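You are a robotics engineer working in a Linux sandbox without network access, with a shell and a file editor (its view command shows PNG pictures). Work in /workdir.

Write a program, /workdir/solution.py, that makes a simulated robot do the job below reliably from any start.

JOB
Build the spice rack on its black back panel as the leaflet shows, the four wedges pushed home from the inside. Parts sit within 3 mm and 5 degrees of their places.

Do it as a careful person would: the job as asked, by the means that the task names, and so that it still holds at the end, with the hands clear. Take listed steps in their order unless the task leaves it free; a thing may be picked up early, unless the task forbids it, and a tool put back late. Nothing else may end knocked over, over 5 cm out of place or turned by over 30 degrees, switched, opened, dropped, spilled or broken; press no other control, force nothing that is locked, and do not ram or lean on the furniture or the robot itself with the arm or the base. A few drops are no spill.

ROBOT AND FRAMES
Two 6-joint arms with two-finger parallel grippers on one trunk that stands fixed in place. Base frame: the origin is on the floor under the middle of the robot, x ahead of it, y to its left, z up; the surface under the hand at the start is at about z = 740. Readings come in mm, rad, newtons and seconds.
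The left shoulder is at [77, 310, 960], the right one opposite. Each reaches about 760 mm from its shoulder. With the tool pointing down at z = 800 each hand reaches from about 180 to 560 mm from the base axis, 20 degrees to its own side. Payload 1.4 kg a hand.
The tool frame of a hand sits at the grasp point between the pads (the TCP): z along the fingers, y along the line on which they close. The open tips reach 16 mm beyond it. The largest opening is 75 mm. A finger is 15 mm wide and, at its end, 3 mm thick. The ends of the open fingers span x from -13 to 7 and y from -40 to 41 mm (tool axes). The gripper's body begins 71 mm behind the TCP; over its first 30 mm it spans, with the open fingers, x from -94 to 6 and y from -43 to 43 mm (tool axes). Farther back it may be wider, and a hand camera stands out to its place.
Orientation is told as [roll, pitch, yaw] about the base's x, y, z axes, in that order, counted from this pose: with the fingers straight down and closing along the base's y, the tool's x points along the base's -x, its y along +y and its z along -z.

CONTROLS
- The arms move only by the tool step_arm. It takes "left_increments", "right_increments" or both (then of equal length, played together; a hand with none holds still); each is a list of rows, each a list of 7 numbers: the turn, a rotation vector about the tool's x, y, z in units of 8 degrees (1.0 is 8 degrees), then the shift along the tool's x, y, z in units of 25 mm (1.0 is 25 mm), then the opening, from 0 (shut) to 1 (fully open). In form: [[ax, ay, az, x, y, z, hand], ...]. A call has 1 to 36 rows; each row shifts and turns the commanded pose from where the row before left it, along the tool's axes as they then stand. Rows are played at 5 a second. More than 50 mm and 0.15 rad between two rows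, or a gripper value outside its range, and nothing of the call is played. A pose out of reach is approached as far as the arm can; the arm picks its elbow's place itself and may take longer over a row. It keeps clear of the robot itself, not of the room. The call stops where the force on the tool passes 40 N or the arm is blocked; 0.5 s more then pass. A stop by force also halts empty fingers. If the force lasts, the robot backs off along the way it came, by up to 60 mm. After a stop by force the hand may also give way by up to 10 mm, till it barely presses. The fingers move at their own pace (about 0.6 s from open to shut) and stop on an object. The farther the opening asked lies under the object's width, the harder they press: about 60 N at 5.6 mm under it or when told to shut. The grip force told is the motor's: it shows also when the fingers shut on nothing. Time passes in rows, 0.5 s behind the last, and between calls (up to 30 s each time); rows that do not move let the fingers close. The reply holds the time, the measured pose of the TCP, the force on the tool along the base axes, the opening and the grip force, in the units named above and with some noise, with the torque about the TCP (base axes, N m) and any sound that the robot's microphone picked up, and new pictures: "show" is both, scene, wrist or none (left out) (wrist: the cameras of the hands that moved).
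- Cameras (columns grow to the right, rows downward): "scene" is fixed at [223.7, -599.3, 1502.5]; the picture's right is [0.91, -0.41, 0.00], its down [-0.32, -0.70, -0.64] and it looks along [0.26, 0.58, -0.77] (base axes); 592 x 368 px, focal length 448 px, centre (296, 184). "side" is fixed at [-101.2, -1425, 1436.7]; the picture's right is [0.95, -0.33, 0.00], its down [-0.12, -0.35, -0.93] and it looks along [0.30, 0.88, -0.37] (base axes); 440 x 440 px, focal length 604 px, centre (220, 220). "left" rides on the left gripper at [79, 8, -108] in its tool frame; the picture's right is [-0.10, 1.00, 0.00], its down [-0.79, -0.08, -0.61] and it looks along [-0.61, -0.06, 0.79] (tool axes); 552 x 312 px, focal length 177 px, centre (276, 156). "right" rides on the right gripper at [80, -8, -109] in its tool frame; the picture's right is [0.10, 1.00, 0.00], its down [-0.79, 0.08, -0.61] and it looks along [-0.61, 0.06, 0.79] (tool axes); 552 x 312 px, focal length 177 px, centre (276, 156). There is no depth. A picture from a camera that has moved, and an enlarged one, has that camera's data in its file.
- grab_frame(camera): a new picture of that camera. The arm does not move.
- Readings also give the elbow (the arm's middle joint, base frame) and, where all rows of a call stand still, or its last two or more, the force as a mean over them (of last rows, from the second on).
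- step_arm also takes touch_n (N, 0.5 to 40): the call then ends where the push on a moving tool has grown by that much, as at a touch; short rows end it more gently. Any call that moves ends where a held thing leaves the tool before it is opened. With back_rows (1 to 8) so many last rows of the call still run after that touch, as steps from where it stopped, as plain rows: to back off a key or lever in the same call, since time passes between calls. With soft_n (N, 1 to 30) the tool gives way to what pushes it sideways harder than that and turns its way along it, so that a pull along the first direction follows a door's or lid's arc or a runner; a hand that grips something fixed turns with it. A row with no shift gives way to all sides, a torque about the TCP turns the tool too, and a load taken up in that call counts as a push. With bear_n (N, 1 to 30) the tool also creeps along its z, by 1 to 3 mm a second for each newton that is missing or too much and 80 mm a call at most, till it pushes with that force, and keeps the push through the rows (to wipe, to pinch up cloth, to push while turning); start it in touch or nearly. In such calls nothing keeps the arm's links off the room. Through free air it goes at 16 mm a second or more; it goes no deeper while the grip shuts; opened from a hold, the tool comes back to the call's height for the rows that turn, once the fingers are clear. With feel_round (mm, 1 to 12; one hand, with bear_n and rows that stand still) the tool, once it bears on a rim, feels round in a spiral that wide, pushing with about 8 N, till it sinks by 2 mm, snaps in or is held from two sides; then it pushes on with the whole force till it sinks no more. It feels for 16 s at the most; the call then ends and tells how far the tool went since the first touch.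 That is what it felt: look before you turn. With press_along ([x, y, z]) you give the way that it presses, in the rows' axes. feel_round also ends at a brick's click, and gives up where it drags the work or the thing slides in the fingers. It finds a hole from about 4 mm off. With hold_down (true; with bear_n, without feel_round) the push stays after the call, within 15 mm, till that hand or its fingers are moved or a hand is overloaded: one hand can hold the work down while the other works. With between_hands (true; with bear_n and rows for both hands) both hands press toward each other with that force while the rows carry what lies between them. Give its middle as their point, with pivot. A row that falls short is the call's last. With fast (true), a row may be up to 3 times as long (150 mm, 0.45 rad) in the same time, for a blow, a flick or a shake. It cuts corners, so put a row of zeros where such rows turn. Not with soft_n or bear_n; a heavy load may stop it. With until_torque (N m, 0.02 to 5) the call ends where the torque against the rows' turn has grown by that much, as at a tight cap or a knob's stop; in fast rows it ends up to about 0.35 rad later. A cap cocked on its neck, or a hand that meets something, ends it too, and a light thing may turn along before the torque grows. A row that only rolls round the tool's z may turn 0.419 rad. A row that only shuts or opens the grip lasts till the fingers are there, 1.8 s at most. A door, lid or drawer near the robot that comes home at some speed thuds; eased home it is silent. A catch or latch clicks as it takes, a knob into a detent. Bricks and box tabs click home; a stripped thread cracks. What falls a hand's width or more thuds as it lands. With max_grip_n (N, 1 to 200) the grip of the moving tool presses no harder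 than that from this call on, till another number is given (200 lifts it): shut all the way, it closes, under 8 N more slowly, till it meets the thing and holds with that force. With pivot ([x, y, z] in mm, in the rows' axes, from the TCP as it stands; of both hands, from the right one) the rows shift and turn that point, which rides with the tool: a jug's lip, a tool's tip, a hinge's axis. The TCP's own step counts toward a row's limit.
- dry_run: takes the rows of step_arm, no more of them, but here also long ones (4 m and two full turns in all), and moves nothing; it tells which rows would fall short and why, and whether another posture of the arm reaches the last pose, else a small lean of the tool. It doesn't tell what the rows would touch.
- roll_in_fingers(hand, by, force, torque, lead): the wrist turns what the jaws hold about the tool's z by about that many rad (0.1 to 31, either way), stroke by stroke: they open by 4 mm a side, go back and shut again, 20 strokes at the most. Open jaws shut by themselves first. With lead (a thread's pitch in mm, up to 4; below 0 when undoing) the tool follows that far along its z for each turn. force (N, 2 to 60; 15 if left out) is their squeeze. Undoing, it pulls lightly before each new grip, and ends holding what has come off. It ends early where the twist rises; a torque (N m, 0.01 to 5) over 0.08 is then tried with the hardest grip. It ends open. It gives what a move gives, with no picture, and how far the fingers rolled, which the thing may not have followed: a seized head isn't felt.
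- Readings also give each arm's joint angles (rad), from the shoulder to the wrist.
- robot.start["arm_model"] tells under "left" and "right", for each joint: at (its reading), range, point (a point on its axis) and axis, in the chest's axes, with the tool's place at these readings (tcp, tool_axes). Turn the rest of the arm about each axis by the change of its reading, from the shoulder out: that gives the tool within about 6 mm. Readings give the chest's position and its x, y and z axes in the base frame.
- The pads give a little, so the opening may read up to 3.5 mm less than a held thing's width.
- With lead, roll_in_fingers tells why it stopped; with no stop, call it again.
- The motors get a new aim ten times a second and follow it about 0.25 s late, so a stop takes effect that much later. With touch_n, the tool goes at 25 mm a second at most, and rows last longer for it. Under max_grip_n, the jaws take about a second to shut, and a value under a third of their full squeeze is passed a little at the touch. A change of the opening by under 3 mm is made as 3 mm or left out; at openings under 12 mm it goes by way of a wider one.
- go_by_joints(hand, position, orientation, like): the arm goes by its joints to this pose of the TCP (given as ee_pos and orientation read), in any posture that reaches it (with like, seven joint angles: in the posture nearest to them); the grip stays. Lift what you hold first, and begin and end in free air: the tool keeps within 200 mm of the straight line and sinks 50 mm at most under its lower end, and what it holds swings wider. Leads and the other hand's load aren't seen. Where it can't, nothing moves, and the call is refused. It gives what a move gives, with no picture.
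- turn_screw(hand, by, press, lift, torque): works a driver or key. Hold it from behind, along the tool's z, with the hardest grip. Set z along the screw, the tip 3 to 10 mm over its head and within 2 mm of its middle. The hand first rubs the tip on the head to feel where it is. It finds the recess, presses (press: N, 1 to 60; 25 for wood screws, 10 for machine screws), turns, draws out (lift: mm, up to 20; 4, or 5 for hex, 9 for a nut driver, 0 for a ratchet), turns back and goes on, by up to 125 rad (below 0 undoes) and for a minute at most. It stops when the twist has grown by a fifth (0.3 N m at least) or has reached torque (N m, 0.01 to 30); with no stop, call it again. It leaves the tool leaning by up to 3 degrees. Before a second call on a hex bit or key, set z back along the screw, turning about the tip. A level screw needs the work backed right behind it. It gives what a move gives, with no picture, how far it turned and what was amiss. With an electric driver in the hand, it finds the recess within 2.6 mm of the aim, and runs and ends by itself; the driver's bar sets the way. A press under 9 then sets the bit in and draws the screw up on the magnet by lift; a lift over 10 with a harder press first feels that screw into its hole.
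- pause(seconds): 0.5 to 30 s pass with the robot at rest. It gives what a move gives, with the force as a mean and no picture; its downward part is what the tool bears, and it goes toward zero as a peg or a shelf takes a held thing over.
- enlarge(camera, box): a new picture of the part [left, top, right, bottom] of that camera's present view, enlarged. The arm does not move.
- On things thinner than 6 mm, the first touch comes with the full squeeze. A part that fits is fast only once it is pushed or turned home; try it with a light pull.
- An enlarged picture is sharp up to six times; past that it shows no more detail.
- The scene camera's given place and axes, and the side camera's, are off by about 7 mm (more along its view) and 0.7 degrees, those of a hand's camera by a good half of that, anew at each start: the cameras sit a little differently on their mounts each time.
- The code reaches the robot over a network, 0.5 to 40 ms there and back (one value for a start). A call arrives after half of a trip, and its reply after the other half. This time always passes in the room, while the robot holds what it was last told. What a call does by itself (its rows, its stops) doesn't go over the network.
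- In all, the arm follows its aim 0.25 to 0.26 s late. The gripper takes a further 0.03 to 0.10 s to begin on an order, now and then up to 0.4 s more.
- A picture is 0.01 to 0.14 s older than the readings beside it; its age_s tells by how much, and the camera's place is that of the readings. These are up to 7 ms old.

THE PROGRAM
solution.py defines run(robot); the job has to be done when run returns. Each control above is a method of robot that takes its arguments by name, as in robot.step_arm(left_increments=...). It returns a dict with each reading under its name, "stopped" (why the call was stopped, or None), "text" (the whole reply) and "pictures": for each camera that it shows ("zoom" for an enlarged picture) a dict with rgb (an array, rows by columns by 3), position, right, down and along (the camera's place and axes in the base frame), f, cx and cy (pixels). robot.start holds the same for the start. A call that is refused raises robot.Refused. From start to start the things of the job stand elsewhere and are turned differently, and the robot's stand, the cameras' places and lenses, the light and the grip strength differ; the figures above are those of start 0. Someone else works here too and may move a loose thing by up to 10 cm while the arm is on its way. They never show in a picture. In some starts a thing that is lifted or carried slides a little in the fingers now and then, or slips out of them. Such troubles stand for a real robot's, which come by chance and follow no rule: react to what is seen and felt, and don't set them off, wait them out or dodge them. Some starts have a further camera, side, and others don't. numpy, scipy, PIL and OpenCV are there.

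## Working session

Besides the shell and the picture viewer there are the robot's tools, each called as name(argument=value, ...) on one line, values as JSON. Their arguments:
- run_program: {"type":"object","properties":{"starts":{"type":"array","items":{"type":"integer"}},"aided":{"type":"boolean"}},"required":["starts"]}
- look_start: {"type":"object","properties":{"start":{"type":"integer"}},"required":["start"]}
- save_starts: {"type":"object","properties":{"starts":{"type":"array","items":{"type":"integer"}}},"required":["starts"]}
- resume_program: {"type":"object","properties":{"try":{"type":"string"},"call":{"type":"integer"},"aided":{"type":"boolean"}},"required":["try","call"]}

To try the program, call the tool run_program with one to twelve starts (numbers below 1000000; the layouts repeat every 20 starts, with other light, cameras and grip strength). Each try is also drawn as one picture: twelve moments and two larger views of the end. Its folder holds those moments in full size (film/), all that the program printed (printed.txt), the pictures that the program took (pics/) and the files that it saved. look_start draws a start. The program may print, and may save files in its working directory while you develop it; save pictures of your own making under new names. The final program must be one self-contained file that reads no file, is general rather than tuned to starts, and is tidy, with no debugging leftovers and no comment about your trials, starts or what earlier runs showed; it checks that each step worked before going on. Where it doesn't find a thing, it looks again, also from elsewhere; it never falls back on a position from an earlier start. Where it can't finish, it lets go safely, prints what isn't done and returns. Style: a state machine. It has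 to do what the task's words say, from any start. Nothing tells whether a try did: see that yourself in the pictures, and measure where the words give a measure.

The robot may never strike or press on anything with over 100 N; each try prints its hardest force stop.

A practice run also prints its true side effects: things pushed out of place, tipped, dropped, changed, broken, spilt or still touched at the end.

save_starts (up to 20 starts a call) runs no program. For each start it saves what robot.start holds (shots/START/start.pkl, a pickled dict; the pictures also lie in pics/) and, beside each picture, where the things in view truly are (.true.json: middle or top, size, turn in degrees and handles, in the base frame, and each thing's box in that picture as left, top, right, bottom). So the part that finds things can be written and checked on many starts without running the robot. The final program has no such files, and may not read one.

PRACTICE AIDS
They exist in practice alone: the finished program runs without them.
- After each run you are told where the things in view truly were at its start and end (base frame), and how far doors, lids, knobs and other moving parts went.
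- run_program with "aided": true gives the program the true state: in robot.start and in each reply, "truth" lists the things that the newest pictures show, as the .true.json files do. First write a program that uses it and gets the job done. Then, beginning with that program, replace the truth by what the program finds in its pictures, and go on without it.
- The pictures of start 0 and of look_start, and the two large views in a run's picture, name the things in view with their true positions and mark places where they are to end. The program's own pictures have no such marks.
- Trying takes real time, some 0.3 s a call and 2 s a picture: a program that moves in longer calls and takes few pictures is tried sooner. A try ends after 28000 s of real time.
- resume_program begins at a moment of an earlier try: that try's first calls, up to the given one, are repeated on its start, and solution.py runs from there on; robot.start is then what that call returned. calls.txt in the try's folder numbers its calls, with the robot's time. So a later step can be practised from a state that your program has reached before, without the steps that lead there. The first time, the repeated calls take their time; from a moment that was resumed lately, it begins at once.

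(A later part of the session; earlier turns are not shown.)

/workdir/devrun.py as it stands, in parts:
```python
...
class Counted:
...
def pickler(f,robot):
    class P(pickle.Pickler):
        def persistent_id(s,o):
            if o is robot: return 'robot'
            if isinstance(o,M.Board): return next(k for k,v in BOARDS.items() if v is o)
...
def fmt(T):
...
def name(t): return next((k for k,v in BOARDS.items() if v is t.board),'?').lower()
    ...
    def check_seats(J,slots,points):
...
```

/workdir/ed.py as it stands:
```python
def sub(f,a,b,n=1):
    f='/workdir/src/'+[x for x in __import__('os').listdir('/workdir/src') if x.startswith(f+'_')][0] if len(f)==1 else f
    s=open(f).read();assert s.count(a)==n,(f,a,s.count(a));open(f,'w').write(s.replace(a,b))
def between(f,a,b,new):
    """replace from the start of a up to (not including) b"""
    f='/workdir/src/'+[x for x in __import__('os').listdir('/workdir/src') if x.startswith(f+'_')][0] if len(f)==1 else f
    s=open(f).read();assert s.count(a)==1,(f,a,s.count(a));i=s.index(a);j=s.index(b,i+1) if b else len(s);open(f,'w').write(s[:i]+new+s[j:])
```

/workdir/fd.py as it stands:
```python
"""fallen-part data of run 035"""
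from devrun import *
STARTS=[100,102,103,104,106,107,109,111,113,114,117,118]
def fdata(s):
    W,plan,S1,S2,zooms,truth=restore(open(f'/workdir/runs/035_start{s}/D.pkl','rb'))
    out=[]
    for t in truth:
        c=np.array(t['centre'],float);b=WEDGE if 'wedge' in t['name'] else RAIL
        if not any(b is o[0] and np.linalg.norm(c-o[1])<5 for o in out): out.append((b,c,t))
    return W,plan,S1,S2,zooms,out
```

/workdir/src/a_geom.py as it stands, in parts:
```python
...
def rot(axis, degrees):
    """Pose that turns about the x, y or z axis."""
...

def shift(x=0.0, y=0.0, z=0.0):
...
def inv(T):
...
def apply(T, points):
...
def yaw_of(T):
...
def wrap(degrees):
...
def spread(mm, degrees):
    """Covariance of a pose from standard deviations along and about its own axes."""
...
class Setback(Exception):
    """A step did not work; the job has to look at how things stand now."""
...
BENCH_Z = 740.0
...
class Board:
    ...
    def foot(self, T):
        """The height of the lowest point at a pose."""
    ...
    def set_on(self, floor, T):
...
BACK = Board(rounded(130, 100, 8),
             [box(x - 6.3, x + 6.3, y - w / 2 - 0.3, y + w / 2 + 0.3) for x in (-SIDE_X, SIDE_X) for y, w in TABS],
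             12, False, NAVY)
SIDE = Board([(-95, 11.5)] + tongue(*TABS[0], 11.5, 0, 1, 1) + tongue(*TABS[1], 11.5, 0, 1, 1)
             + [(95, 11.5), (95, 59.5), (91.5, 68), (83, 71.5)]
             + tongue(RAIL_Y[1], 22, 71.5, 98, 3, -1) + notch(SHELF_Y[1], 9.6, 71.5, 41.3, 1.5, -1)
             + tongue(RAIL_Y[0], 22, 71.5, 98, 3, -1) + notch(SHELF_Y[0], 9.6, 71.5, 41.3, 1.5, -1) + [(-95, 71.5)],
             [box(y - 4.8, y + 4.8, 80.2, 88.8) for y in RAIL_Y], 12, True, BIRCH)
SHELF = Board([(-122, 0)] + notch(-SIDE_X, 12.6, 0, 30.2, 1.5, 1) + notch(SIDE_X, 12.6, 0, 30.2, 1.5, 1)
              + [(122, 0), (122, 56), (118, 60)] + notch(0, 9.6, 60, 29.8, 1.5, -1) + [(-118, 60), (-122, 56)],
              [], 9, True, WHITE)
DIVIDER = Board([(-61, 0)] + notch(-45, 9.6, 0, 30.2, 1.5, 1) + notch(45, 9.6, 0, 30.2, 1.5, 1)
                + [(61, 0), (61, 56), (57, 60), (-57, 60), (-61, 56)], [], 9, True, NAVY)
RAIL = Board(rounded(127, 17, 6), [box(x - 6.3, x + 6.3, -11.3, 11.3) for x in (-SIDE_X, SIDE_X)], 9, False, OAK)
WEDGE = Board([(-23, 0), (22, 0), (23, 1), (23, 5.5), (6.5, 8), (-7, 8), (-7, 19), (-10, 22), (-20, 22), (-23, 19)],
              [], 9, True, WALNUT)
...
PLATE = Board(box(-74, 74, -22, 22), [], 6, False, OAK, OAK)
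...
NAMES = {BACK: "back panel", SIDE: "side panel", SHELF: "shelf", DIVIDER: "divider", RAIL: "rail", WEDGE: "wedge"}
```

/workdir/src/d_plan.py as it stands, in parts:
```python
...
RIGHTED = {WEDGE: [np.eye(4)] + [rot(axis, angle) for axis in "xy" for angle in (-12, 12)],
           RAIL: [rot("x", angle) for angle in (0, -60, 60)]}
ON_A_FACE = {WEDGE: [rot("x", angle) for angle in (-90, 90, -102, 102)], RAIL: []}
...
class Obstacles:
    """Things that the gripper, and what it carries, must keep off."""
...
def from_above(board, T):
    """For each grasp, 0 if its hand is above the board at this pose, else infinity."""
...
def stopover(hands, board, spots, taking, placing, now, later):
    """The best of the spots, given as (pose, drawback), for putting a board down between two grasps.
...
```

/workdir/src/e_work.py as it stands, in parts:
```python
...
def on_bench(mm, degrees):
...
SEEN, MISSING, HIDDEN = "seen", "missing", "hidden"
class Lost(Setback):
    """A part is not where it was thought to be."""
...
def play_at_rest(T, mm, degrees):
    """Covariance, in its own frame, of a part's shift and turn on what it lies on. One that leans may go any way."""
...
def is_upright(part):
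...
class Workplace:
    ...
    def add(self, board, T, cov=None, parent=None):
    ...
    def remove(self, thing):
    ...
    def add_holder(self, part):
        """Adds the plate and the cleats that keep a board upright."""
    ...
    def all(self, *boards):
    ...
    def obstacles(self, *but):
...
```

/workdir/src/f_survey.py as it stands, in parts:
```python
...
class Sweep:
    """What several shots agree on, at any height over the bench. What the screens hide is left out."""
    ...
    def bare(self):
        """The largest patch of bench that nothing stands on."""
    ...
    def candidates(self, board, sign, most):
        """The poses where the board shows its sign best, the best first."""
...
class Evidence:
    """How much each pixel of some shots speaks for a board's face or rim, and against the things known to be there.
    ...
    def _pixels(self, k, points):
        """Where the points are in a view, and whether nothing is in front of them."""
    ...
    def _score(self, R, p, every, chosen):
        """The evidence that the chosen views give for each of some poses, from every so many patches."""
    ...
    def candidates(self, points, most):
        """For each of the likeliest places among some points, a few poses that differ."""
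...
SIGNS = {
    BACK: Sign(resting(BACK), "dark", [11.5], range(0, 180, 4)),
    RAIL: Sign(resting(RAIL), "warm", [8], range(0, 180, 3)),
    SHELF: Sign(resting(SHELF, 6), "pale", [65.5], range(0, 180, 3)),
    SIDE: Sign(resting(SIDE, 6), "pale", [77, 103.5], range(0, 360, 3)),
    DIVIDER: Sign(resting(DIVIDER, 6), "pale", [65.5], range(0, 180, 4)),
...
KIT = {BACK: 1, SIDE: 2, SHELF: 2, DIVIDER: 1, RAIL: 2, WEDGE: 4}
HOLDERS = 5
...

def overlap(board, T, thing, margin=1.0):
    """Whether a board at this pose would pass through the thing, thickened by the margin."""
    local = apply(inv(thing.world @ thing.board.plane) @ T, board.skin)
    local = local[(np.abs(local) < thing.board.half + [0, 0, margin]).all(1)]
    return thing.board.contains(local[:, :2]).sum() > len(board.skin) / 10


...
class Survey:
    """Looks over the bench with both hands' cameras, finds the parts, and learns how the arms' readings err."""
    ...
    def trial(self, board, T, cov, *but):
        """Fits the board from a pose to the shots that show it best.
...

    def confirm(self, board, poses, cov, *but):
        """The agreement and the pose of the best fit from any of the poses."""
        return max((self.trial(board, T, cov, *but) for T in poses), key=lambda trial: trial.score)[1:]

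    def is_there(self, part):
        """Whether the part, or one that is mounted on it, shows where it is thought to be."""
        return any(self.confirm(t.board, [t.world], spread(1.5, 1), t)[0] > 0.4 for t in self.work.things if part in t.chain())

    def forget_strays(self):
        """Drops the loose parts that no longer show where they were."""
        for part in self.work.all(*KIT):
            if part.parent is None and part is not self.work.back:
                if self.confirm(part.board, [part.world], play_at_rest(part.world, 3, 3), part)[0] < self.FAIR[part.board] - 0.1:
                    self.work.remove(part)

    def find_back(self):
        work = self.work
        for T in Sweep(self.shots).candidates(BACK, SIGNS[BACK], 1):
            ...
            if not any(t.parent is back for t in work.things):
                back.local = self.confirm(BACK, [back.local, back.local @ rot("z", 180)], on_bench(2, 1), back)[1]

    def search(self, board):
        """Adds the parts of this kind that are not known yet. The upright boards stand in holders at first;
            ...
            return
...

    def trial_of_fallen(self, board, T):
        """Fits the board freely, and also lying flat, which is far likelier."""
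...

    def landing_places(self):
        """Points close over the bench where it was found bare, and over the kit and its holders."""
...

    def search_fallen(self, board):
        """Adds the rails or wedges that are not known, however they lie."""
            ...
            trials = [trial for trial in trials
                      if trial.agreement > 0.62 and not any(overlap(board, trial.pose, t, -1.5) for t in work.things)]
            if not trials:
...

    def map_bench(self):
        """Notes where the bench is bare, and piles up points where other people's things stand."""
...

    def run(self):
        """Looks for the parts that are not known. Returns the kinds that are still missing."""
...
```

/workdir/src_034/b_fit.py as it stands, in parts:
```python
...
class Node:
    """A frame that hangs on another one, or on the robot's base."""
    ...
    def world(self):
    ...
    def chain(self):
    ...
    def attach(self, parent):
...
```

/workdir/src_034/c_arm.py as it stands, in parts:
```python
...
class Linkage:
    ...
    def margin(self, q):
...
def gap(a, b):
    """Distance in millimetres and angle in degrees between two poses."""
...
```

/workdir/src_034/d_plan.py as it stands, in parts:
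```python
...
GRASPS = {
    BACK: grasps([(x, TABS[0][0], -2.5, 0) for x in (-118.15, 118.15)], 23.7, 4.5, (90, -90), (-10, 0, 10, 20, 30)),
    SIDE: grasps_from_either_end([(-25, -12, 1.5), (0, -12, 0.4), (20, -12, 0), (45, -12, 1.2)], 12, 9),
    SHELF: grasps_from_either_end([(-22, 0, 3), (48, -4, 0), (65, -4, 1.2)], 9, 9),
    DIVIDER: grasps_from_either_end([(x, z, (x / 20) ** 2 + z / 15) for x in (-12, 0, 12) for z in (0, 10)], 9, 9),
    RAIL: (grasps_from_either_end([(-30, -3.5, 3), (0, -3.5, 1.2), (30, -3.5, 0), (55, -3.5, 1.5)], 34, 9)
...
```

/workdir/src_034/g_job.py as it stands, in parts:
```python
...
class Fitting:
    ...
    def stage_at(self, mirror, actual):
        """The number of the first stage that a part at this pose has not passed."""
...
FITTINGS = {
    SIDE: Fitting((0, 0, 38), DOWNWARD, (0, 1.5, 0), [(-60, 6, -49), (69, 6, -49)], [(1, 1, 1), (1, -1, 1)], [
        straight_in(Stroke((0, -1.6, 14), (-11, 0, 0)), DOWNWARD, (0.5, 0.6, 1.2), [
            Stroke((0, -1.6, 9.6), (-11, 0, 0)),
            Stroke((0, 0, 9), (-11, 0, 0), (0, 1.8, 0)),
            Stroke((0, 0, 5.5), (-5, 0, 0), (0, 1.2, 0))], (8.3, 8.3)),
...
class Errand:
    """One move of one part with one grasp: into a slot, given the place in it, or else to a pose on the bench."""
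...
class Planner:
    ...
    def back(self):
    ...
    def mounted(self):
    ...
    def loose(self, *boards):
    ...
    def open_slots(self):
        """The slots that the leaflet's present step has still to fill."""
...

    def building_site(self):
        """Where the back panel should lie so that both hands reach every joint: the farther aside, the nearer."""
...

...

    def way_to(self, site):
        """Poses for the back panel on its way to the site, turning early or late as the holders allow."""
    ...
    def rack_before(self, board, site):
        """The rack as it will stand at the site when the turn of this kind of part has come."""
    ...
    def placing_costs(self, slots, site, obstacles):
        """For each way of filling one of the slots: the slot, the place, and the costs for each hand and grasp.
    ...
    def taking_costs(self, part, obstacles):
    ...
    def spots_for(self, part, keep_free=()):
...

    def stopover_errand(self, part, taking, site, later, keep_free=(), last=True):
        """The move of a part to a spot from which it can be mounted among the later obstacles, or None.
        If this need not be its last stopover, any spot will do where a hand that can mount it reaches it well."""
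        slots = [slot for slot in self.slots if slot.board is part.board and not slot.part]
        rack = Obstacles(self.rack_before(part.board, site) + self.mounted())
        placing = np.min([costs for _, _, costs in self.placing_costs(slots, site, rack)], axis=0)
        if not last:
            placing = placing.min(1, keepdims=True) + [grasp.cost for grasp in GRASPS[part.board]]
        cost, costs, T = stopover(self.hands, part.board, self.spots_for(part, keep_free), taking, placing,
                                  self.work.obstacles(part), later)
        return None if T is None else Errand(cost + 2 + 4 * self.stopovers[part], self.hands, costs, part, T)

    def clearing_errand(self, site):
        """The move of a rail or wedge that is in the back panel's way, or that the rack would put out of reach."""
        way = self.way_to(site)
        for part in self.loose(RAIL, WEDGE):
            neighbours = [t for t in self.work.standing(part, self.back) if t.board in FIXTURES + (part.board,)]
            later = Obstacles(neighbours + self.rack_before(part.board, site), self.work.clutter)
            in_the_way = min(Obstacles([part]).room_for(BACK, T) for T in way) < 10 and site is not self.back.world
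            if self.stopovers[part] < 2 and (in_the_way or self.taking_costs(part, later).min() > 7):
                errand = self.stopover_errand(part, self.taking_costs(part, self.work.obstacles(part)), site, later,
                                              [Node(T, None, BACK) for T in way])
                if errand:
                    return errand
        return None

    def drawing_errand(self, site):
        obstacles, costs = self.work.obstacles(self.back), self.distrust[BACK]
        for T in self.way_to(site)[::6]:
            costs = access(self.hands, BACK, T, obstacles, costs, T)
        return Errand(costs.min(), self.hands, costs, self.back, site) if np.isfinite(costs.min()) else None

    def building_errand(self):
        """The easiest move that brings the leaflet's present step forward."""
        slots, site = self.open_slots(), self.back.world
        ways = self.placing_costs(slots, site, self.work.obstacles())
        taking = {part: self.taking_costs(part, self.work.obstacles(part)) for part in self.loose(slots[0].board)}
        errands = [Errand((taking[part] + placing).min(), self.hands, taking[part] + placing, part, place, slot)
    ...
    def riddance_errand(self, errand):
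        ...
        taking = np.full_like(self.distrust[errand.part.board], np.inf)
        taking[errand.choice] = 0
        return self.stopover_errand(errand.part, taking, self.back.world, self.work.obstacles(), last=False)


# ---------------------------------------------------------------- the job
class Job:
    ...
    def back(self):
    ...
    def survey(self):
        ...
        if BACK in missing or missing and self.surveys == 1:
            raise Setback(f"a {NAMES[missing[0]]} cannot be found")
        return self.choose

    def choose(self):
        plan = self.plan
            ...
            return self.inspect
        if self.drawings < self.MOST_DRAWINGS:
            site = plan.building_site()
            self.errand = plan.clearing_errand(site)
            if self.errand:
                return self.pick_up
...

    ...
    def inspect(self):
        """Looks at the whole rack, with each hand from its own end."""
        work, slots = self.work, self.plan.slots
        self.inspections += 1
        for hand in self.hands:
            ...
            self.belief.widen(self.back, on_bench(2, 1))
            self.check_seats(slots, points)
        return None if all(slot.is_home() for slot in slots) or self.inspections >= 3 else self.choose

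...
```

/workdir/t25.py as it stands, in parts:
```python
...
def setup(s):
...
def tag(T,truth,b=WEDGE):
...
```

```bash
cd /workdir; cat > e9.py <<'E'
from ed import *
sub('f','''def overlap(board, T, thing, margin=1.0):
    """Whether a board at this pose would pass through the thing, thickened by the margin."""
    local = apply(inv(thing.world @ thing.board.plane) @ T, board.skin)
    local = local[(np.abs(local) < thing.board.half + [0, 0, margin]).all(1)]
''','''def overlap(board, T, thing, scale=1.0):
    """Whether a board at this pose, shrunk to the scale, would touch the thing or pass through it."""
    local = apply(inv(thing.world @ thing.board.plane) @ T, scale * board.skin)
    local = local[(np.abs(local) < thing.board.half + [0, 0, 1]).all(1)]
''')
sub('f','overlap(board, trial.pose, t, -1.5)','overlap(board, trial.pose, t, 0.5)')
E
python3 e9.py; cat > t26.py <<'E'
from t25 import *
for s in map(int,sys.argv[1:]):
    W,plan,S,S2,truth=setup(s)
    print(s,[(tt['centre'],tt['tilt']) for b,c,tt in truth if b is WEDGE])
    E=Evidence(S.shots,W.things,WEDGE);E0=Evidence(S.shots,W.things,WEDGE)
    def col(T):
        ch=sorted((k for k in range(len(E0.views)) if E0._pixels(k, apply(T,WEDGE.skin))[1].any()),key=lambda k: np.linalg.norm(E0.views[k].camera.world[:3, 3] - T[:3,3]))[:8]
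        return float(np.sum(E0._score(T[None,:3,:3],T[None,:3,3],1,ch)))
    for poses in E.candidates(S.landing_places(),8):
        line=[]
        for T in poses:
            t=S.trial_of_fallen(WEDGE,T)
            if t.agreement>.5: line.append('%.0f/%.2f c%.1f %s%s'%(t.score,t.agreement,col(t.pose),tag(t.pose,truth),' OV' if any(overlap(WEDGE,t.pose,x,.5) for x in W.things) else ''))
        print('  ',' | '.join(line) or '- '+tag(poses[0],truth),flush=True)
E
export OMP_NUM_THREADS=1 OPENBLAS_NUM_THREADS=1; (python3 t26.py 100 107 109 111 > v/a.txt 2>&1 & python3 t26.py 113 114 117 118 > v/b.txt 2>&1; wait); cat v/a.txt v/b.txt
```

```text
100 [([605.0, 192.0, 744.0], 90), ([398.0, 43.0, 756.0], 90), ([466.0, -229.0, 750.0], 90), ([540.0, -66.0, 751.0], 0)]
   209/0.78 c1.4 d3 y-1 t-0(z744,t90)
   48/0.74 c0.3 x(383 25 746) OV | 36/0.60 c0.2 d22 y-137 t-11(z756,t90) OV | 32/0.70 c0.1 d19 y103 t-24(z756,t90) OV
   105/0.71 c0.5 d2 y2 t0(z751,t0) | 78/0.53 c0.3 d2 y15 t180(z751,t0)
   - x(567 -464 770)
   - x(584 -463 777)
   62/0.51 c0.1 d7 y-12 t-0(z750,t90) OV
   - x(504 264 749)
   56/0.61 c-0.1 x(459 296 744) OV
107 [([385.0, 93.0, 756.0], 90), ([630.0, 219.0, 744.0], 90), ([462.0, -248.0, 757.0], 0), ([517.0, -369.0, 751.0], 0)]
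   185/0.94 c0.8 d1 y0 t-0(z744,t90)
   229/0.85 c1.5 d1 y2 t0(z757,t0) | 114/0.55 c0.6 d6 y179 t180(z757,t0) | 121/0.66 c1.1 d1 y177 t48(z757,t0)
   272/0.88 c1.5 d1 y1 t-0(z756,t90) | 141/0.62 c1.0 d7 y-27 t-0(z756,t90)
   216/0.91 c0.6 d1 y1 t0(z751,t0) | 110/0.53 c0.1 d15 y-28 t90(z751,t0)
   - x(503 145 742)
   17/0.69 c0.1 x(509 -275 745) OV | 24/0.67 c-0.1 x(508 -262 744) OV | 28/0.67 c-0.2 x(485 -275 744) OV
   17/0.60 c-0.1 x(500 -211 750) OV
   - x(542 -457 791)
109 [([430.0, 227.0, 750.0], 90), ([464.0, -7.0, 756.0], 90), ([579.0, -264.0, 748.0], 67), ([449.0, -284.0, 757.0], 0)]
   256/0.88 c1.9 d1 y-0 t0(z757,t0) | 153/0.72 c1.7 d10 y2 t166(z757,t0) OV
   171/0.93 c0.8 d2 y-1 t-1(z748,t67) | 134/0.74 c0.6 d6 y-25 t45(z748,t67)
   98/0.75 c1.0 d1 y0 t-0(z756,t90)
   - x(500 -281 743)
   66/0.53 c0.1 d10 y35 t0(z750,t90) | 81/0.74 c0.1 d2 y-3 t0(z750,t90) | 34/0.64 c0.1 d11 y-106 t-1(z750,t90)
   - x(507 152 746)
   37/0.61 c0.2 x(500 186 751) | 37/0.51 c0.2 x(501 189 751) OV | 45/0.62 c0.2 x(487 194 751) OV
   - x(509 200 751)
111 [([377.0, -32.0, 756.0], 90), ([349.0, -29.0, 763.0], 0), ([432.0, -250.0, 757.0], 0), ([568.0, -315.0, 750.0], 90)]
   289/0.89 c1.4 d2 y-1 t0(z757,t0) | 191/0.78 c1.4 d12 y180 t149(z757,t0) OV | 201/0.88 c1.3 d2 y177 t43(z757,t0)
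   161/0.73 c0.9 d2 y-0 t0(z756,t90) | 63/0.69 c0.8 d12 y-7 t7(z756,t90) OV
   88/0.64 c0.3 d9 y-0 t0(z750,t90) OV | 81/0.64 c0.2 d9 y34 t0(z750,t90) OV | 67/0.58 c-0.1 d6 y15 t-0(z750,t90) OV
   20/0.52 c0.1 x(464 174 755) OV
   - x(340 -328 798)
   34/0.55 c0.1 x(487 179 745) OV
   - x(507 -323 743)
   - x(340 -494 753)
113 [([381.0, 7.0, 763.0], 0), ([436.0, -264.0, 750.0], 90), ([374.0, -388.0, 751.0], 0), ([497.0, 210.0, 779.0], 0)]
   243/0.79 c1.4 d2 y0 t0(z779,t0) | 129/0.52 c-0.0 d3 y2 t180(z779,t0) | 108/0.58 c1.1 d2 y-176 t46(z779,t0)
   278/0.94 c1.2 d1 y-0 t0(z750,t90) | 144/0.72 c0.3 d9 y-25 t-0(z750,t90) OV
   153/1.00 c0.6 d1 y1 t0(z751,t0) | 86/0.61 c0.2 d0 y3 t180(z751,t0)
   32/0.64 c0.2 x(492 -276 745) OV
   25/0.55 c0.0 x(499 147 744) OV | 27/0.63 c0.1 x(506 161 745) OV
   16/0.67 c0.0 x(502 269 750) OV
   24/0.71 c0.0 x(510 -207 744) OV | 23/0.60 c-0.1 x(504 -223 751) OV
   - x(425 293 740)
114 [([552.0, 153.0, 744.0], 90), ([453.0, 118.0, 744.0], 90), ([391.0, -71.0, 756.0], 90), ([360.0, -76.0, 758.0], 151)]
   82/0.61 c1.8 d1 y-2 t-0(z744,t90)
   180/0.68 c1.4 d2 y-0 t-0(z744,t90)
   147/0.72 c0.8 d2 y0 t0(z756,t90)
   - d14 y-15 t-3(z744,t90)
   29/0.62 c0.2 x(454 -276 745) OV | 32/0.60 c-0.0 x(464 -263 744) OV
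   - x(377 -278 757)
   - x(503 -195 734)
   - x(504 -290 736)
117 [([271.0, 272.0, 744.0], 90), ([467.0, 241.0, 772.0], 90), ([482.0, -420.0, 751.0], 0), ([380.0, -167.0, 753.0], 90)]
   118/0.81 c2.0 d1 y-1 t-4(z753,t90)
   286/0.86 c1.1 d1 y-0 t0(z744,t90)
   230/0.75 c0.9 d1 y1 t-0(z772,t90)
   - x(311 -267 743)
   - x(458 144 747)
   - x(467 -399 789)
   - x(455 188 739)
   17/0.70 c0.1 x(457 -218 745) OV | 34/0.73 c-0.0 x(458 -209 745) OV
118 [([640.0, 116.0, 751.0], 0), ([454.0, 190.0, 751.0], 90), ([365.0, -275.0, 763.0], 90), ([392.0, -208.0, 763.0], 0)]
   219/0.91 c0.8 d2 y19 t-0(z763,t90)
   - x(439 202 736)
   131/0.61 c-0.1 d16 y-69 t90(z751,t0) | 127/0.51 c-0.6 d18 y-56 t90(z751,t0)
   127/0.89 c0.6 d1 y-0 t0(z763,t0) | 81/0.75 c0.5 d12 y7 t180(z763,t0) OV | 79/0.60 c0.2 d2 y-172 t0(z763,t0)
   55/0.52 c0.2 x(471 168 759) OV | 42/0.51 c-0.1 x(477 153 744) OV
   25/0.58 c-0.1 x(492 -272 745) OV | 23/0.56 c-0.2 x(487 -261 745) OV
   48/0.71 c-0.6 x(487 102 744) OV
   - x(500 -321 750)
```

```bash
cd /workdir; tail -22 runs/034_start83/log.txt | cut -c1-420; grep -h "^ inspect" runs/034_start*/log.txt | cut -c1-330; cat mock.py
```

```text
 insert0 c921 home*3 L129(1.00)[-32.5 -3.0 0.6] Fz0 push[-27.0 -1.8 1.4][-25.6 1.6 2.1][-22.3 1.1 0.9][-11.4 0.4 0.7] L130(1.00)[-13.5 -0.6 1.3] Fz1 ->1
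 insert1 c932 push[3.2 -0.5 1.0] L131(1.00 -back)[0.8 -0.5 0.8] Fz2 ->2
 release c935 L132(1.00 back 2.7/0.4 -shelf) off 0.9
choose 7s right wedge u-15 turn0 tilt24 slew16 cost 8.0 from (582 -181|-2) to (280 208|90)
 pick_up c940 L133(1.00 wedge 1.2/3.6) L134(0.96) L135(0.89 wedge 3.7/0.3) put_down c953 L136(1.00) td(3.7 2N) td(3.2 6N) td(5.7 8N) L137(1.00)
choose 1s left wedge u-18 turn180 tilt12 cost 3.5 from (279 213|91) SLOT (-101 58|180)
 pick_up c967 L138(0.98) L139(0.90) L140(0.86) line_up c984 L141(1.00) eyes 1 mirror 1 feel_bed c989 td(-0.2 -1N) td(2.4 5N) td(4.7 9N) L142(0.96) trim 0.8
 insert0 c996 home*8 L146(1.00)[-33.1 -1.9 1.2] Fz2 push[-27.9 -2.7 0.7][-25.5 1.2 1.5][-20.4 0.2 2.0][-11.4 -0.0 0.6] L147(0.94)[-12.6 0.4 0.8] Fz1 ->1
 insert1 c1018 push[-0.1 0.4 0.9] L148(0.94 back 5.4/1.2 -back)[-9.0 0.2 0.0] Fz2 ->1 push[9.1 6.5 1.2][9.6 2.0 0.9][9.7 3.3 0.6] L149(1.00 back 5.5/1.9 -side -rail -wedge)[2.4 -0.5 2.2] Fz-1 ->2
 release c1026 L150(1.00 -wedge) off 0.2
choose 0s
 inspect c1031 L151(0.91) off 0.8 0.9 0.8 0.8 0.6 1.2 0.6 0.8 0.8 2.3 0.4 L152(0.95) off 0.4 0.4 2.5 0.4 0.8 0.5 0.5 0.5 0.2 1.8 0.3
choose 1s
 inspect c1046 L153(0.89) off 0.6 0.6 0.6 0.8 0.5 0.8 0.6 0.8 0.6 2.3 0.2 L154(0.94) off 0.3 0.4 0.6 0.4 0.6 0.4 0.5 0.5 0.3 2.2 0.3
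choose 0s left wedge u-18 turn180 tilt8 cost 0.9 from (379 72|93) SLOT (-101 -32|180)
 take_hold_again c1062 L155(1.00) L156(0.85) L157(0.97) L158(0.97)
 insert1 c1077 push[4.7 -1.1 1.1] L159(1.00)[1.5 0.1 1.6] Fz3 ->2
 release c1080 L160(1.00) off 0.4
choose 0s
 inspect c1085 L161(0.91) off 0.7 0.7 0.8 1.0 0.7 0.5 0.5 1.1 0.9 0.2 0.2 L162(0.96) off 0.4 0.2 2.4 0.5 0.6 1.0 0.5 0.5 0.2 0.4 0.3
 finish c1100Not done: 1 x shelf
END c1101 11 mounted; real 48 min cpu 318 s
 inspect c879 L142(0.95) off 1.1 0.7 1.2 0.5 0.5 1.3 0.8 1.3 0.7 1.2 0.6 L143(0.96) off 0.8 0.6 0.5 0.5 0.4 1.1 0.7 1.6 0.9 0.2 0.5
 inspect c1087 L166(0.99) off 1.0 0.9 0.8 0.4 0.1 0.9 0.9 0.3 0.4 2.8 0.8 L167(0.96) off 0.4 0.4 0.5 0.5 0.3 0.9 0.5 0.2 0.3 2.1 0.6
 inspect c1125 L174(0.97) off 0.6 0.7 0.7 0.9 0.4 0.9 0.8 0.9 0.7 1.0 0.4 L175(0.98) off 0.4 0.5 0.6 0.6 0.4 0.5 0.5 0.8 0.6 1.1 0.5
 inspect c927 L142(0.94) off 0.4 1.6 1.1 0.9 0.7 0.5 0.7 1.5 1.1 2.0 0.6 L143(0.95) off 0.7 0.4 0.4 0.4 0.3 0.4 0.4 1.1 0.5 1.7 0.5
 inspect c891 L139(0.98) off 0.9 0.8 1.2 0.5 0.6 0.7 0.8 1.3 0.7 0.8 0.4 L140(0.98) off 0.5 0.4 0.3 0.5 0.5 1.0 0.5 1.1 0.7 0.5 0.4
 inspect c899 L143(0.92) off 0.7 0.7 0.8 0.3 0.4 0.7 0.6 0.5 0.1 0.8 0.3 L144(0.96) off 0.6 0.7 0.8 0.5 0.2 0.3 0.5 0.6 0.4 0.3 0.2
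 inspect c1054 L156(0.99 back 2.6/0.2) off 0.3 0.7 0.5 0.3 0.3 0.5 0.7 0.3 0.4 1.4 0.4 L157(0.97) off 0.3 0.3 0.5 0.5 0.5 0.6 0.3 0.2 0.3 1.2 0.3
 inspect c921 L137(0.95) off 0.9 0.7 0.9 0.3 0.6 0.8 0.7 0.2 0.3 1.8 0.7 L138(0.96) off 0.4 0.5 0.6 0.5 0.5 1.1 0.3 0.3 0.5 1.0 0.6
 inspect c1042 L160(0.85) off 0.8 1.0 0.8 0.4 0.5 0.6 0.7 0.5 0.2 1.6 0.4 L161(0.93) off 0.4 0.2 0.4 0.4 0.4 0.8 0.5 0.7 0.2 1.3 0.3
 inspect c1005 L144(0.98) off 0.9 0.7 1.1 0.5 0.5 0.9 0.5 1.5 0.9 1.7 0.2 L145(0.97) off 0.3 0.4 0.4 0.5 0.5 0.4 0.4 1.3 0.5 1.2 0.4
 inspect c943 L149(0.95) off 0.4 0.4 0.5 0.2 0.7 0.4 0.6 0.5 1.3 0.8 0.3 L150(0.97) off 0.5 0.5 0.5 0.4 0.5 0.4 0.9 0.6 1.0 0.9 0.5
 inspect c1031 L151(0.91) off 0.8 0.9 0.8 0.8 0.6 1.2 0.6 0.8 0.8 2.3 0.4 L152(0.95) off 0.4 0.4 2.5 0.4 0.8 0.5 0.5 0.5 0.2 1.8 0.3
 inspect c1046 L153(0.89) off 0.6 0.6 0.6 0.8 0.5 0.8 0.6 0.8 0.6 2.3 0.2 L154(0.94) off 0.3 0.4 0.6 0.4 0.6 0.4 0.5 0.5 0.3 2.2 0.3
 inspect c1085 L161(0.91) off 0.7 0.7 0.8 1.0 0.7 0.5 0.5 1.1 0.9 0.2 0.2 L162(0.96) off 0.4 0.2 2.4 0.5 0.6 1.0 0.5 0.5 0.2 0.4 0.3
"""Kinematic stand-in for catching Python errors; pictures are blank."""
from devrun import *
from lib0 import R2ori
class Mock:
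    class Refused(Exception): pass
    def __init__(s,n):
        s.start=pickle.load(open(f'/workdir/shots/{n%20}/start.pkl','rb'));s.r=dict(s.start);s.L={};s.C={};s.mt={};s.t=0;s.widths=lambda h:0
        for h in('left','right'):
            s.L[h]=M.Linkage(s.start['arm_model'][h],M.shift(0,0,960));s.C[h]=s.L[h].tool.copy();s.mt[h]=M.inv(s.C[h])@camT(s.start['pictures'][h])
    def step_arm(s,show=None,left_increments=None,right_increments=None,**k):
        for h,rows in(('left',left_increments),('right',right_increments)):
            if not rows: continue
            assert len(rows)<=36
            for r in rows:
                r=np.array(r);assert 0<=r[6]<=1 and np.linalg.norm(r[3:6])<=2 and np.linalg.norm(r[:3])*np.radians(8)<=.15,r
                s.C[h]=s.C[h]@M.from_vector(np.r_[r[3:6]*25,np.radians(r[:3]*8)])
            q,ok=s.L[h].solve(s.C[h][None])
            if not ok[0] or s.L[h].margin(q[0])<-.1: print('MOCK out of reach',h,fmt(s.C[h]),q)
            s.t+=.2*len(rows)+.5
            s.r.update({h+'_ee_pos':list(s.C[h][:3,3]),h+'_orientation':list(R2ori(s.C[h][:3,:3])),h+'_joint angles':list(np.insert(q[0],2,0)),h+'_width':max(r[6]*75,s.widths(h)),'text':'','stopped':None,'time_s':s.t})
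        return dict(s.r)
    def pause(s,seconds): return dict(s.r)
    def grab_frame(s,camera):
        p=dict(s.start['pictures'][camera])
        if camera in s.C:
            T=s.C[camera]@s.mt[camera];p.update(position=T[:3,3],right=T[:3,0],down=T[:3,1],along=T[:3,2])
        return {'pictures':{camera:p}}
    def enlarge(s,camera,box): return {'pictures':{'zoom':s.grab_frame(camera)['pictures'][camera]}}
if __name__=='__main__':
    import io
    def study(W,shots,targets,close_ups=(),slips=None,turns=0):
        for s in shots: v=s.view();[v.box_round(c()) for c in close_ups]
        return {t:SEEN for t in targets}
    M.Workplace.study=study;M.Workplace.find_mount=lambda W,h:True
    M.Workplace.touch_down=lambda W,h,T:W.carry(h,T)
    rf=M.Hand._reading_for;M.Hand._reading_for=lambda h,t,p=None:rf(h,t)
    def survey(J):
        W=J.work;J.surveys+=1
        if J.surveys==1: seed_truth(W,n,0,0);seed_fixtures(W,n);W.back=W.all(BACK)[0]
        return J.choose
    Job.survey=survey;wa=M.Workplace.watch;out=[]
    def watch(W,*a):
        r=wa(W,*a);out.append('' if len(r)==2 else 'NOWATCH');return r
    M.Workplace.watch=watch;ch=Job.choose
    def choose(J):
        r=ch(J);e=J.errand
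        if e: out.append('%s%s%s%.0f'%(e.hand.name[0].upper(),name(e.part)[:2],'' if e.slot else '>(%d,%d,%d)'%(*e.target[:2,3],yaw_of(e.target)),e.cost)+('t%.0f'%-np.degrees(np.arcsin(e.grasp.tool[2,0])))+('s%d'%e.grasp.slew if e.grasp.slew else ''))
        return r
    Job.choose=choose
    for n in map(int,sys.argv[1:]):
        m=Mock(n);J=Job(m);J.MOST_SETBACKS=1;t=time.time();out.clear()
        m.widths=lambda h:(lambda g:g.width if g else 0)(J.hands[h=='right'].grasp)
        J.run();print(n,'%.0fs'%(time.time()-t),' '.join(filter(None,out)),flush=True)
```

```bash
cd /workdir; cat > e10.py <<'E'
from ed import *
between('f','    def search(self, board):','    def trial_of_fallen','''    def trials_of_standing(self, board, most, lifts=(0,)):
        """The best fit at each of the places that show the sign of a board in its proper attitude."""
        screens = [t for t in self.work.things if t.board is not BACK] if board is WEDGE else []
        turns = (0, 180) if board in (SIDE, WEDGE) else (0,)
        for T in Sweep(self.shots, screens).candidates(board, SIGNS[board], most):
            if len(self.work.all(board)) < KIT[board] and not any(overlap(board, T, thing) for thing in self.work.things):
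                yield self.confirm(board, [shift(z=z) @ T @ rot("z", turn) for turn in turns for z in lifts],
                                   on_bench(4, 1 + 300 / board.size[0]))

    def search(self, board):
        """Adds the parts of this kind that are not known yet. The upright boards stand in holders at first;
        later they may also stand on the bench or on the back panel."""
        work, upright = self.work, board in (SIDE, SHELF, DIVIDER)
        in_holder = upright and len(work.all(PLATE)) < HOLDERS
        if len(work.all(board)) == KIT[board]:
            return
        for trial in self.trials_of_standing(board, KIT[board] + 5, (0, -6, 6) if upright and not in_holder else (0,)):
            if trial.agreement > self.FAIR[board]:
                part = work.add(board, trial.pose, on_bench(3, 3))
                if in_holder and all(np.linalg.norm((part.world - plate.world)[:2, 3]) > 25 for plate in work.all(PLATE)):
                    work.add_holder(part)

''')
between('f','    def confirm(self','    def find_back','''    def confirm(self, board, poses, cov, *but):
        """The best fit from any of the poses."""
        return max((self.trial(board, T, cov, *but) for T in poses), key=lambda trial: trial.score)

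    def is_there(self, part):
        """Whether the part, or one that is mounted on it, shows where it is thought to be."""
        return any(self.trial(t.board, t.world, spread(1.5, 1), t).agreement > 0.4 for t in self.work.things if part in t.chain())

    def forget_strays(self):
        """Drops the loose parts that no longer show where they were."""
        for part in self.work.all(*KIT):
            if part.parent is None and part is not self.work.back:
                trial = self.trial(part.board, part.world, play_at_rest(part.world, 3, 3), part)
                if trial.agreement < self.FAIR[part.board] - 0.1:
                    self.work.remove(part)

''')
sub('f','on_bench(2, 1), back)[1]','on_bench(2, 1), back).pose')
between('f','    def search_fallen(self, board):','    def map_bench','''    def is_plausible(self, board, trial):
        return (trial.agreement > 0.58 and trial.score > 50 and board.foot(trial.pose) > BENCH_Z - 4
                and not any(overlap(board, trial.pose, thing, 0.5) for thing in self.work.things))

    def search_fallen(self, board):
        """Once the bench has been mapped, adds the rails or wedges that are not known, however they lie."""
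        work = self.work
        while work.bench.bare.any() and len(work.all(board)) < KIT[board]:
            candidates = Evidence(self.shots, work.things, board).candidates(self.landing_places(), 6)
            trials = [self.trial_of_fallen(board, T) for poses in candidates for T in poses]
            trials = [trial for trial in [*trials, *self.trials_of_standing(board, 4)] if self.is_plausible(board, trial)]
            if not trials:
                break
            T = max(trials, key=lambda trial: trial.score).pose
            T = T @ rot("x", 180) if board is RAIL and T[2, 2] < 0 else T
            work.add(board, T, play_at_rest(T, 3, 3))

''')
sub('d','RAIL: [rot("x", angle) for angle in (0, -60, 60)]}','RAIL: [rot("x", angle) for angle in (0, -44, 44)]}')
between('g','    def stopover_errand(','    def clearing_errand','''    def stopover_errand(self, part, taking, site, later, keep_free=(), last=True):
        """The move of a part to a spot from which it can be mounted among the later obstacles, or None.
        If this need not be its last stopover, any spot will do where a hand that can mount it reaches it well."""
        placing = self.mounting_costs(part.board, site, last)
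        return self.errand_to(self.spots_for(part, keep_free), part, taking, placing, later)

    def mounting_costs(self, board, site, exact):
        """The cost of mounting such a board with each hand and grasp; or else, with each hand after a change of grasp."""
        slots = [slot for slot in self.slots if slot.board is board and not slot.part]
        rack = Obstacles(self.rack_before(board, site) + self.mounted())
        placing = np.min([costs for _, _, costs in self.placing_costs(slots, site, rack)], axis=0)
        return placing if exact else placing.min(1, keepdims=True) + [grasp.cost for grasp in GRASPS[board]]

    def errand_to(self, spots, part, taking, placing, later):
        cost, costs, T = stopover(self.hands, part.board, spots, taking, placing, self.work.obstacles(part), later)
        return None if T is None else Errand(cost + 2 + 4 * self.stopovers[part], self.hands, costs, part, T)

    def righting_errand(self, part, taking, site):
        """The move that sets a fallen part right, or else lays it on a face from which it can be set right; or None."""
        board, later = part.board, self.work.obstacles(part)
        spots = self.spots_for(part, [Node(T, None, BACK) for T in self.way_to(site)])
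        for_mounting = self.mounting_costs(board, site, False).clip(0, 30)
        for_righting = np.tile(np.min([from_above(board, T) for T in RIGHTED[board]], axis=0), (2, 1))
        for attitudes, placing in ((RIGHTED[board], for_mounting), (ON_A_FACE[board], for_righting)):
            errands = [self.errand_to([(board.set_on(BENCH_Z + 2.5, T @ attitude), drawback) for T, drawback in spots],
                                      part, taking, placing, later) for attitude in attitudes]
            if any(errands):
                return min(filter(None, errands), key=lambda errand: errand.cost)
        return None

    def tidying_errand(self, site):
        """The next move for a rail or wedge that has fallen over, or None."""
        fallen = [part for part in self.loose(RAIL, WEDGE) if not is_upright(part) and self.stopovers[part] < 4]
        errands = (self.righting_errand(part, self.taking_costs(part, self.work.obstacles(part)), site) for part in fallen)
        return next(filter(None, errands), None)

''')
sub('g','''        taking[errand.choice] = 0
        return self.stopover_errand(errand.part, taking, self.back.world, self.work.obstacles(), last=False)
''','''        taking[errand.choice] = 0
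        upright = self.stopover_errand(errand.part, taking, self.back.world, self.work.obstacles(), last=False)
        return upright or (self.righting_errand(errand.part, taking, self.back.world) if errand.part.board in RIGHTED else None)
''')
sub('g','''    def building_site(self):''','''    def adopt_mounted(self):
        """Counts a part that was found anew as mounted if it sticks in an open slot."""
        for slot in self.open_slots():
            for part, place in itertools.product(self.loose(slot.board), slot.places):
                off = inv(self.back.world @ place) @ part.world
                if not slot.part and FITTINGS[slot.board].stage_at(1, off) > 0 and np.all(np.array(gap(off, np.eye(4))) < (30, 15)):
                    part.attach(self.back)
                    slot.part, slot.place = part, place

    def building_site(self):''')
sub('g','''            raise Setback(f"a {NAMES[missing[0]]} cannot be found")
        return self.choose
''','''            raise Setback(f"a {NAMES[missing[0]]} cannot be found")
        self.plan.adopt_mounted()
        return self.choose
''')
sub('g','''        if self.drawings < self.MOST_DRAWINGS:
            site = plan.building_site()
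            self.errand = plan.clearing_errand(site)
''','''        site = plan.building_site() if self.drawings < self.MOST_DRAWINGS else self.back.world
        self.errand = plan.tidying_errand(site)
        if self.errand:
            return self.pick_up
        if self.drawings < self.MOST_DRAWINGS:
            self.errand = plan.clearing_errand(site)
''')
sub('g','''        """Looks at the whole rack, with each hand from its own end."""
        work, slots = self.work, self.plan.slots
''','''        """Looks at the whole rack, with each hand from its own end, and goes by the mean of both looks."""
        work, slots, looks = self.work, self.plan.slots, []
''')
sub('g','''            self.check_seats(slots, points)
        return None if''','''            verdicts = self.check_seats(slots, points)
            looks.append([(verdicts[slot.part], slot.part.local) for slot in slots])
        for slot, (one, first), (other, second) in zip(slots, *looks):
            if one == other == MISSING and slot.board is WEDGE:
                raise Lost(slot.part)
            slot.part.local = between(first, second, [0.5])[0]
        return None if''')
E
python3 e10.py; cat > t27.py <<'E'
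from fd import *
for s in map(int,sys.argv[1:]):
    W,plan,S1,S2,zooms,truth=fdata(s);S=Survey(W,S1);t=time.time();W.things=[x for x in W.things if x.board not in(RAIL,WEDGE)];miss=S.run();line=[]
    for b,c,tt in truth:
        x=min(W.all(b),key=lambda x:np.linalg.norm(x.world[:3,3]-c),default=None);d=np.linalg.norm(x.world[:3,3]-c) if x else 999
        tag='%s(z%d,t%d)'%('r' if b is RAIL else 'w',c[2],tt['tilt'])
        if d>b.size[0]/2: line.append(tag+' NONE');continue
        T=x.world;tilt=np.degrees(np.arccos(min(1,T[2,2])));yaw=wrap(yaw_of(T)-tt['yaw']);t0=tt['tilt']
        if b is RAIL: t0=min(t0,180-t0);yaw=wrap(2*yaw)/2
        line.append(tag+' d%.0f y%.0f t%.0f'%(d,yaw,tilt-t0))
    false=[name(x)+fmt(x.world) for x in W.all(RAIL,WEDGE) if min(np.linalg.norm(x.world[:3,3]-c) for b,c,_ in truth if b is x.board)>x.board.size[0]/2]
    print(s,'%.0fs'%(time.time()-t),' | '.join(line),'FALSE' if false else '',*false,flush=True)
    with open(f'v/found{s}.pkl','wb') as f: pickler(f,None).dump((W,plan))
E
sed -i "s/if o is robot: return 'robot'/if o is robot and o is not None: return 'robot'/" devrun.py
export OMP_NUM_THREADS=1 OPENBLAS_NUM_THREADS=1; (timeout 570 python3 t27.py 100 102 103 104 106 107 > v/a.txt 2>&1 & timeout 570 python3 t27.py 109 111 113 114 117 118 > v/b.txt 2>&1; wait); cat v/a.txt v/b.txt
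```

```text
100 78s r(z800,t29) d1 y-0 t0 | w(z744,t90) d3 y-1 t-0 | w(z756,t90) NONE | r(z753,t2) d3 y-0 t-1 | w(z750,t90) NONE | w(z751,t0) d2 y1 t0 
102 106s r(z772,t180) d1 y0 t0 | w(z751,t0) d3 y-1 t0 | w(z744,t90) d4 y-1 t0 | r(z772,t0) d2 y0 t0 | w(z751,t0) d2 y-1 t0 | w(z744,t90) d2 y0 t0 
103 90s r(z752,t30) d2 y0 t-30 | w(z757,t0) d1 y1 t0 | w(z750,t91) d3 y1 t-0 | r(z744,t0) d1 y-0 t0 | w(z763,t0) d1 y-0 t0 | w(z756,t90) d1 y-1 t-0 
104 92s r(z772,t0) d1 y0 t0 | w(z744,t90) d1 y1 t-0 | w(z781,t46) d1 y1 t-5 | r(z744,t0) d1 y-0 t0 | w(z756,t90) d0 y-1 t-0 | w(z756,t90) d1 y3 t0 
106 80s r(z748,t13) d1 y0 t0 | w(z744,t90) d2 y-0 t-0 | w(z744,t90) d1 y-2 t0 | r(z744,t0) d1 y-0 t0 | w(z744,t90) d2 y1 t-0 | w(z744,t90) d1 y-0 t0 
107 82s r(z748,t12) d1 y0 t0 | w(z756,t90) d1 y1 t-0 | w(z744,t90) d9 y-26 t-0 | r(z744,t0) d2 y-0 t0 | w(z757,t0) d1 y2 t0 | w(z751,t0) d1 y1 t0 
109 92s r(z748,t4) d2 y-1 t-4 | w(z750,t90) NONE | w(z756,t90) d1 y0 t-0 | r(z772,t0) d1 y-1 t0 | w(z748,t67) d1 y-2 t-1 | w(z757,t0) d1 y-0 t0 
111 101s r(z766,t4) d2 y-0 t0 | w(z756,t90) d2 y-0 t0 | w(z763,t0) NONE | r(z744,t0) d11 y-0 t0 | w(z757,t0) d2 y-1 t0 | w(z750,t90) d1 y0 t0 
113 89s r(z749,t3) d2 y0 t-3 | w(z763,t0) NONE | r(z755,t175) d0 y-1 t-0 | w(z750,t90) d1 y-0 t0 | w(z751,t0) d1 y1 t0 | w(z779,t0) d2 y0 t0 
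114 91s r(z757,t19) d1 y0 t-1 | w(z744,t90) d2 y-0 t-0 | w(z744,t90) d1 y-3 t-0 | r(z785,t19) NONE | w(z756,t90) d2 y0 t0 | w(z758,t151) NONE 
117 81s r(z794,t157) d0 y0 t0 | w(z744,t90) d1 y-0 t0 | w(z772,t90) d1 y1 t-0 | r(z751,t22) d3 y-0 t-0 | w(z751,t0) NONE | w(z753,t90) d4 y-1 t-6 
118 86s r(z766,t85) d2 y0 t-0 | w(z751,t0) d1 y1 t0 | w(z751,t90) NONE | r(z744,t180) d2 y-0 t0 | w(z763,t90) d2 y19 t-0 | w(z763,t0) d1 y-0 t0 FALSE wedge(446.4 152.7 749.6 | -118.7 24.4 -157.9)
```

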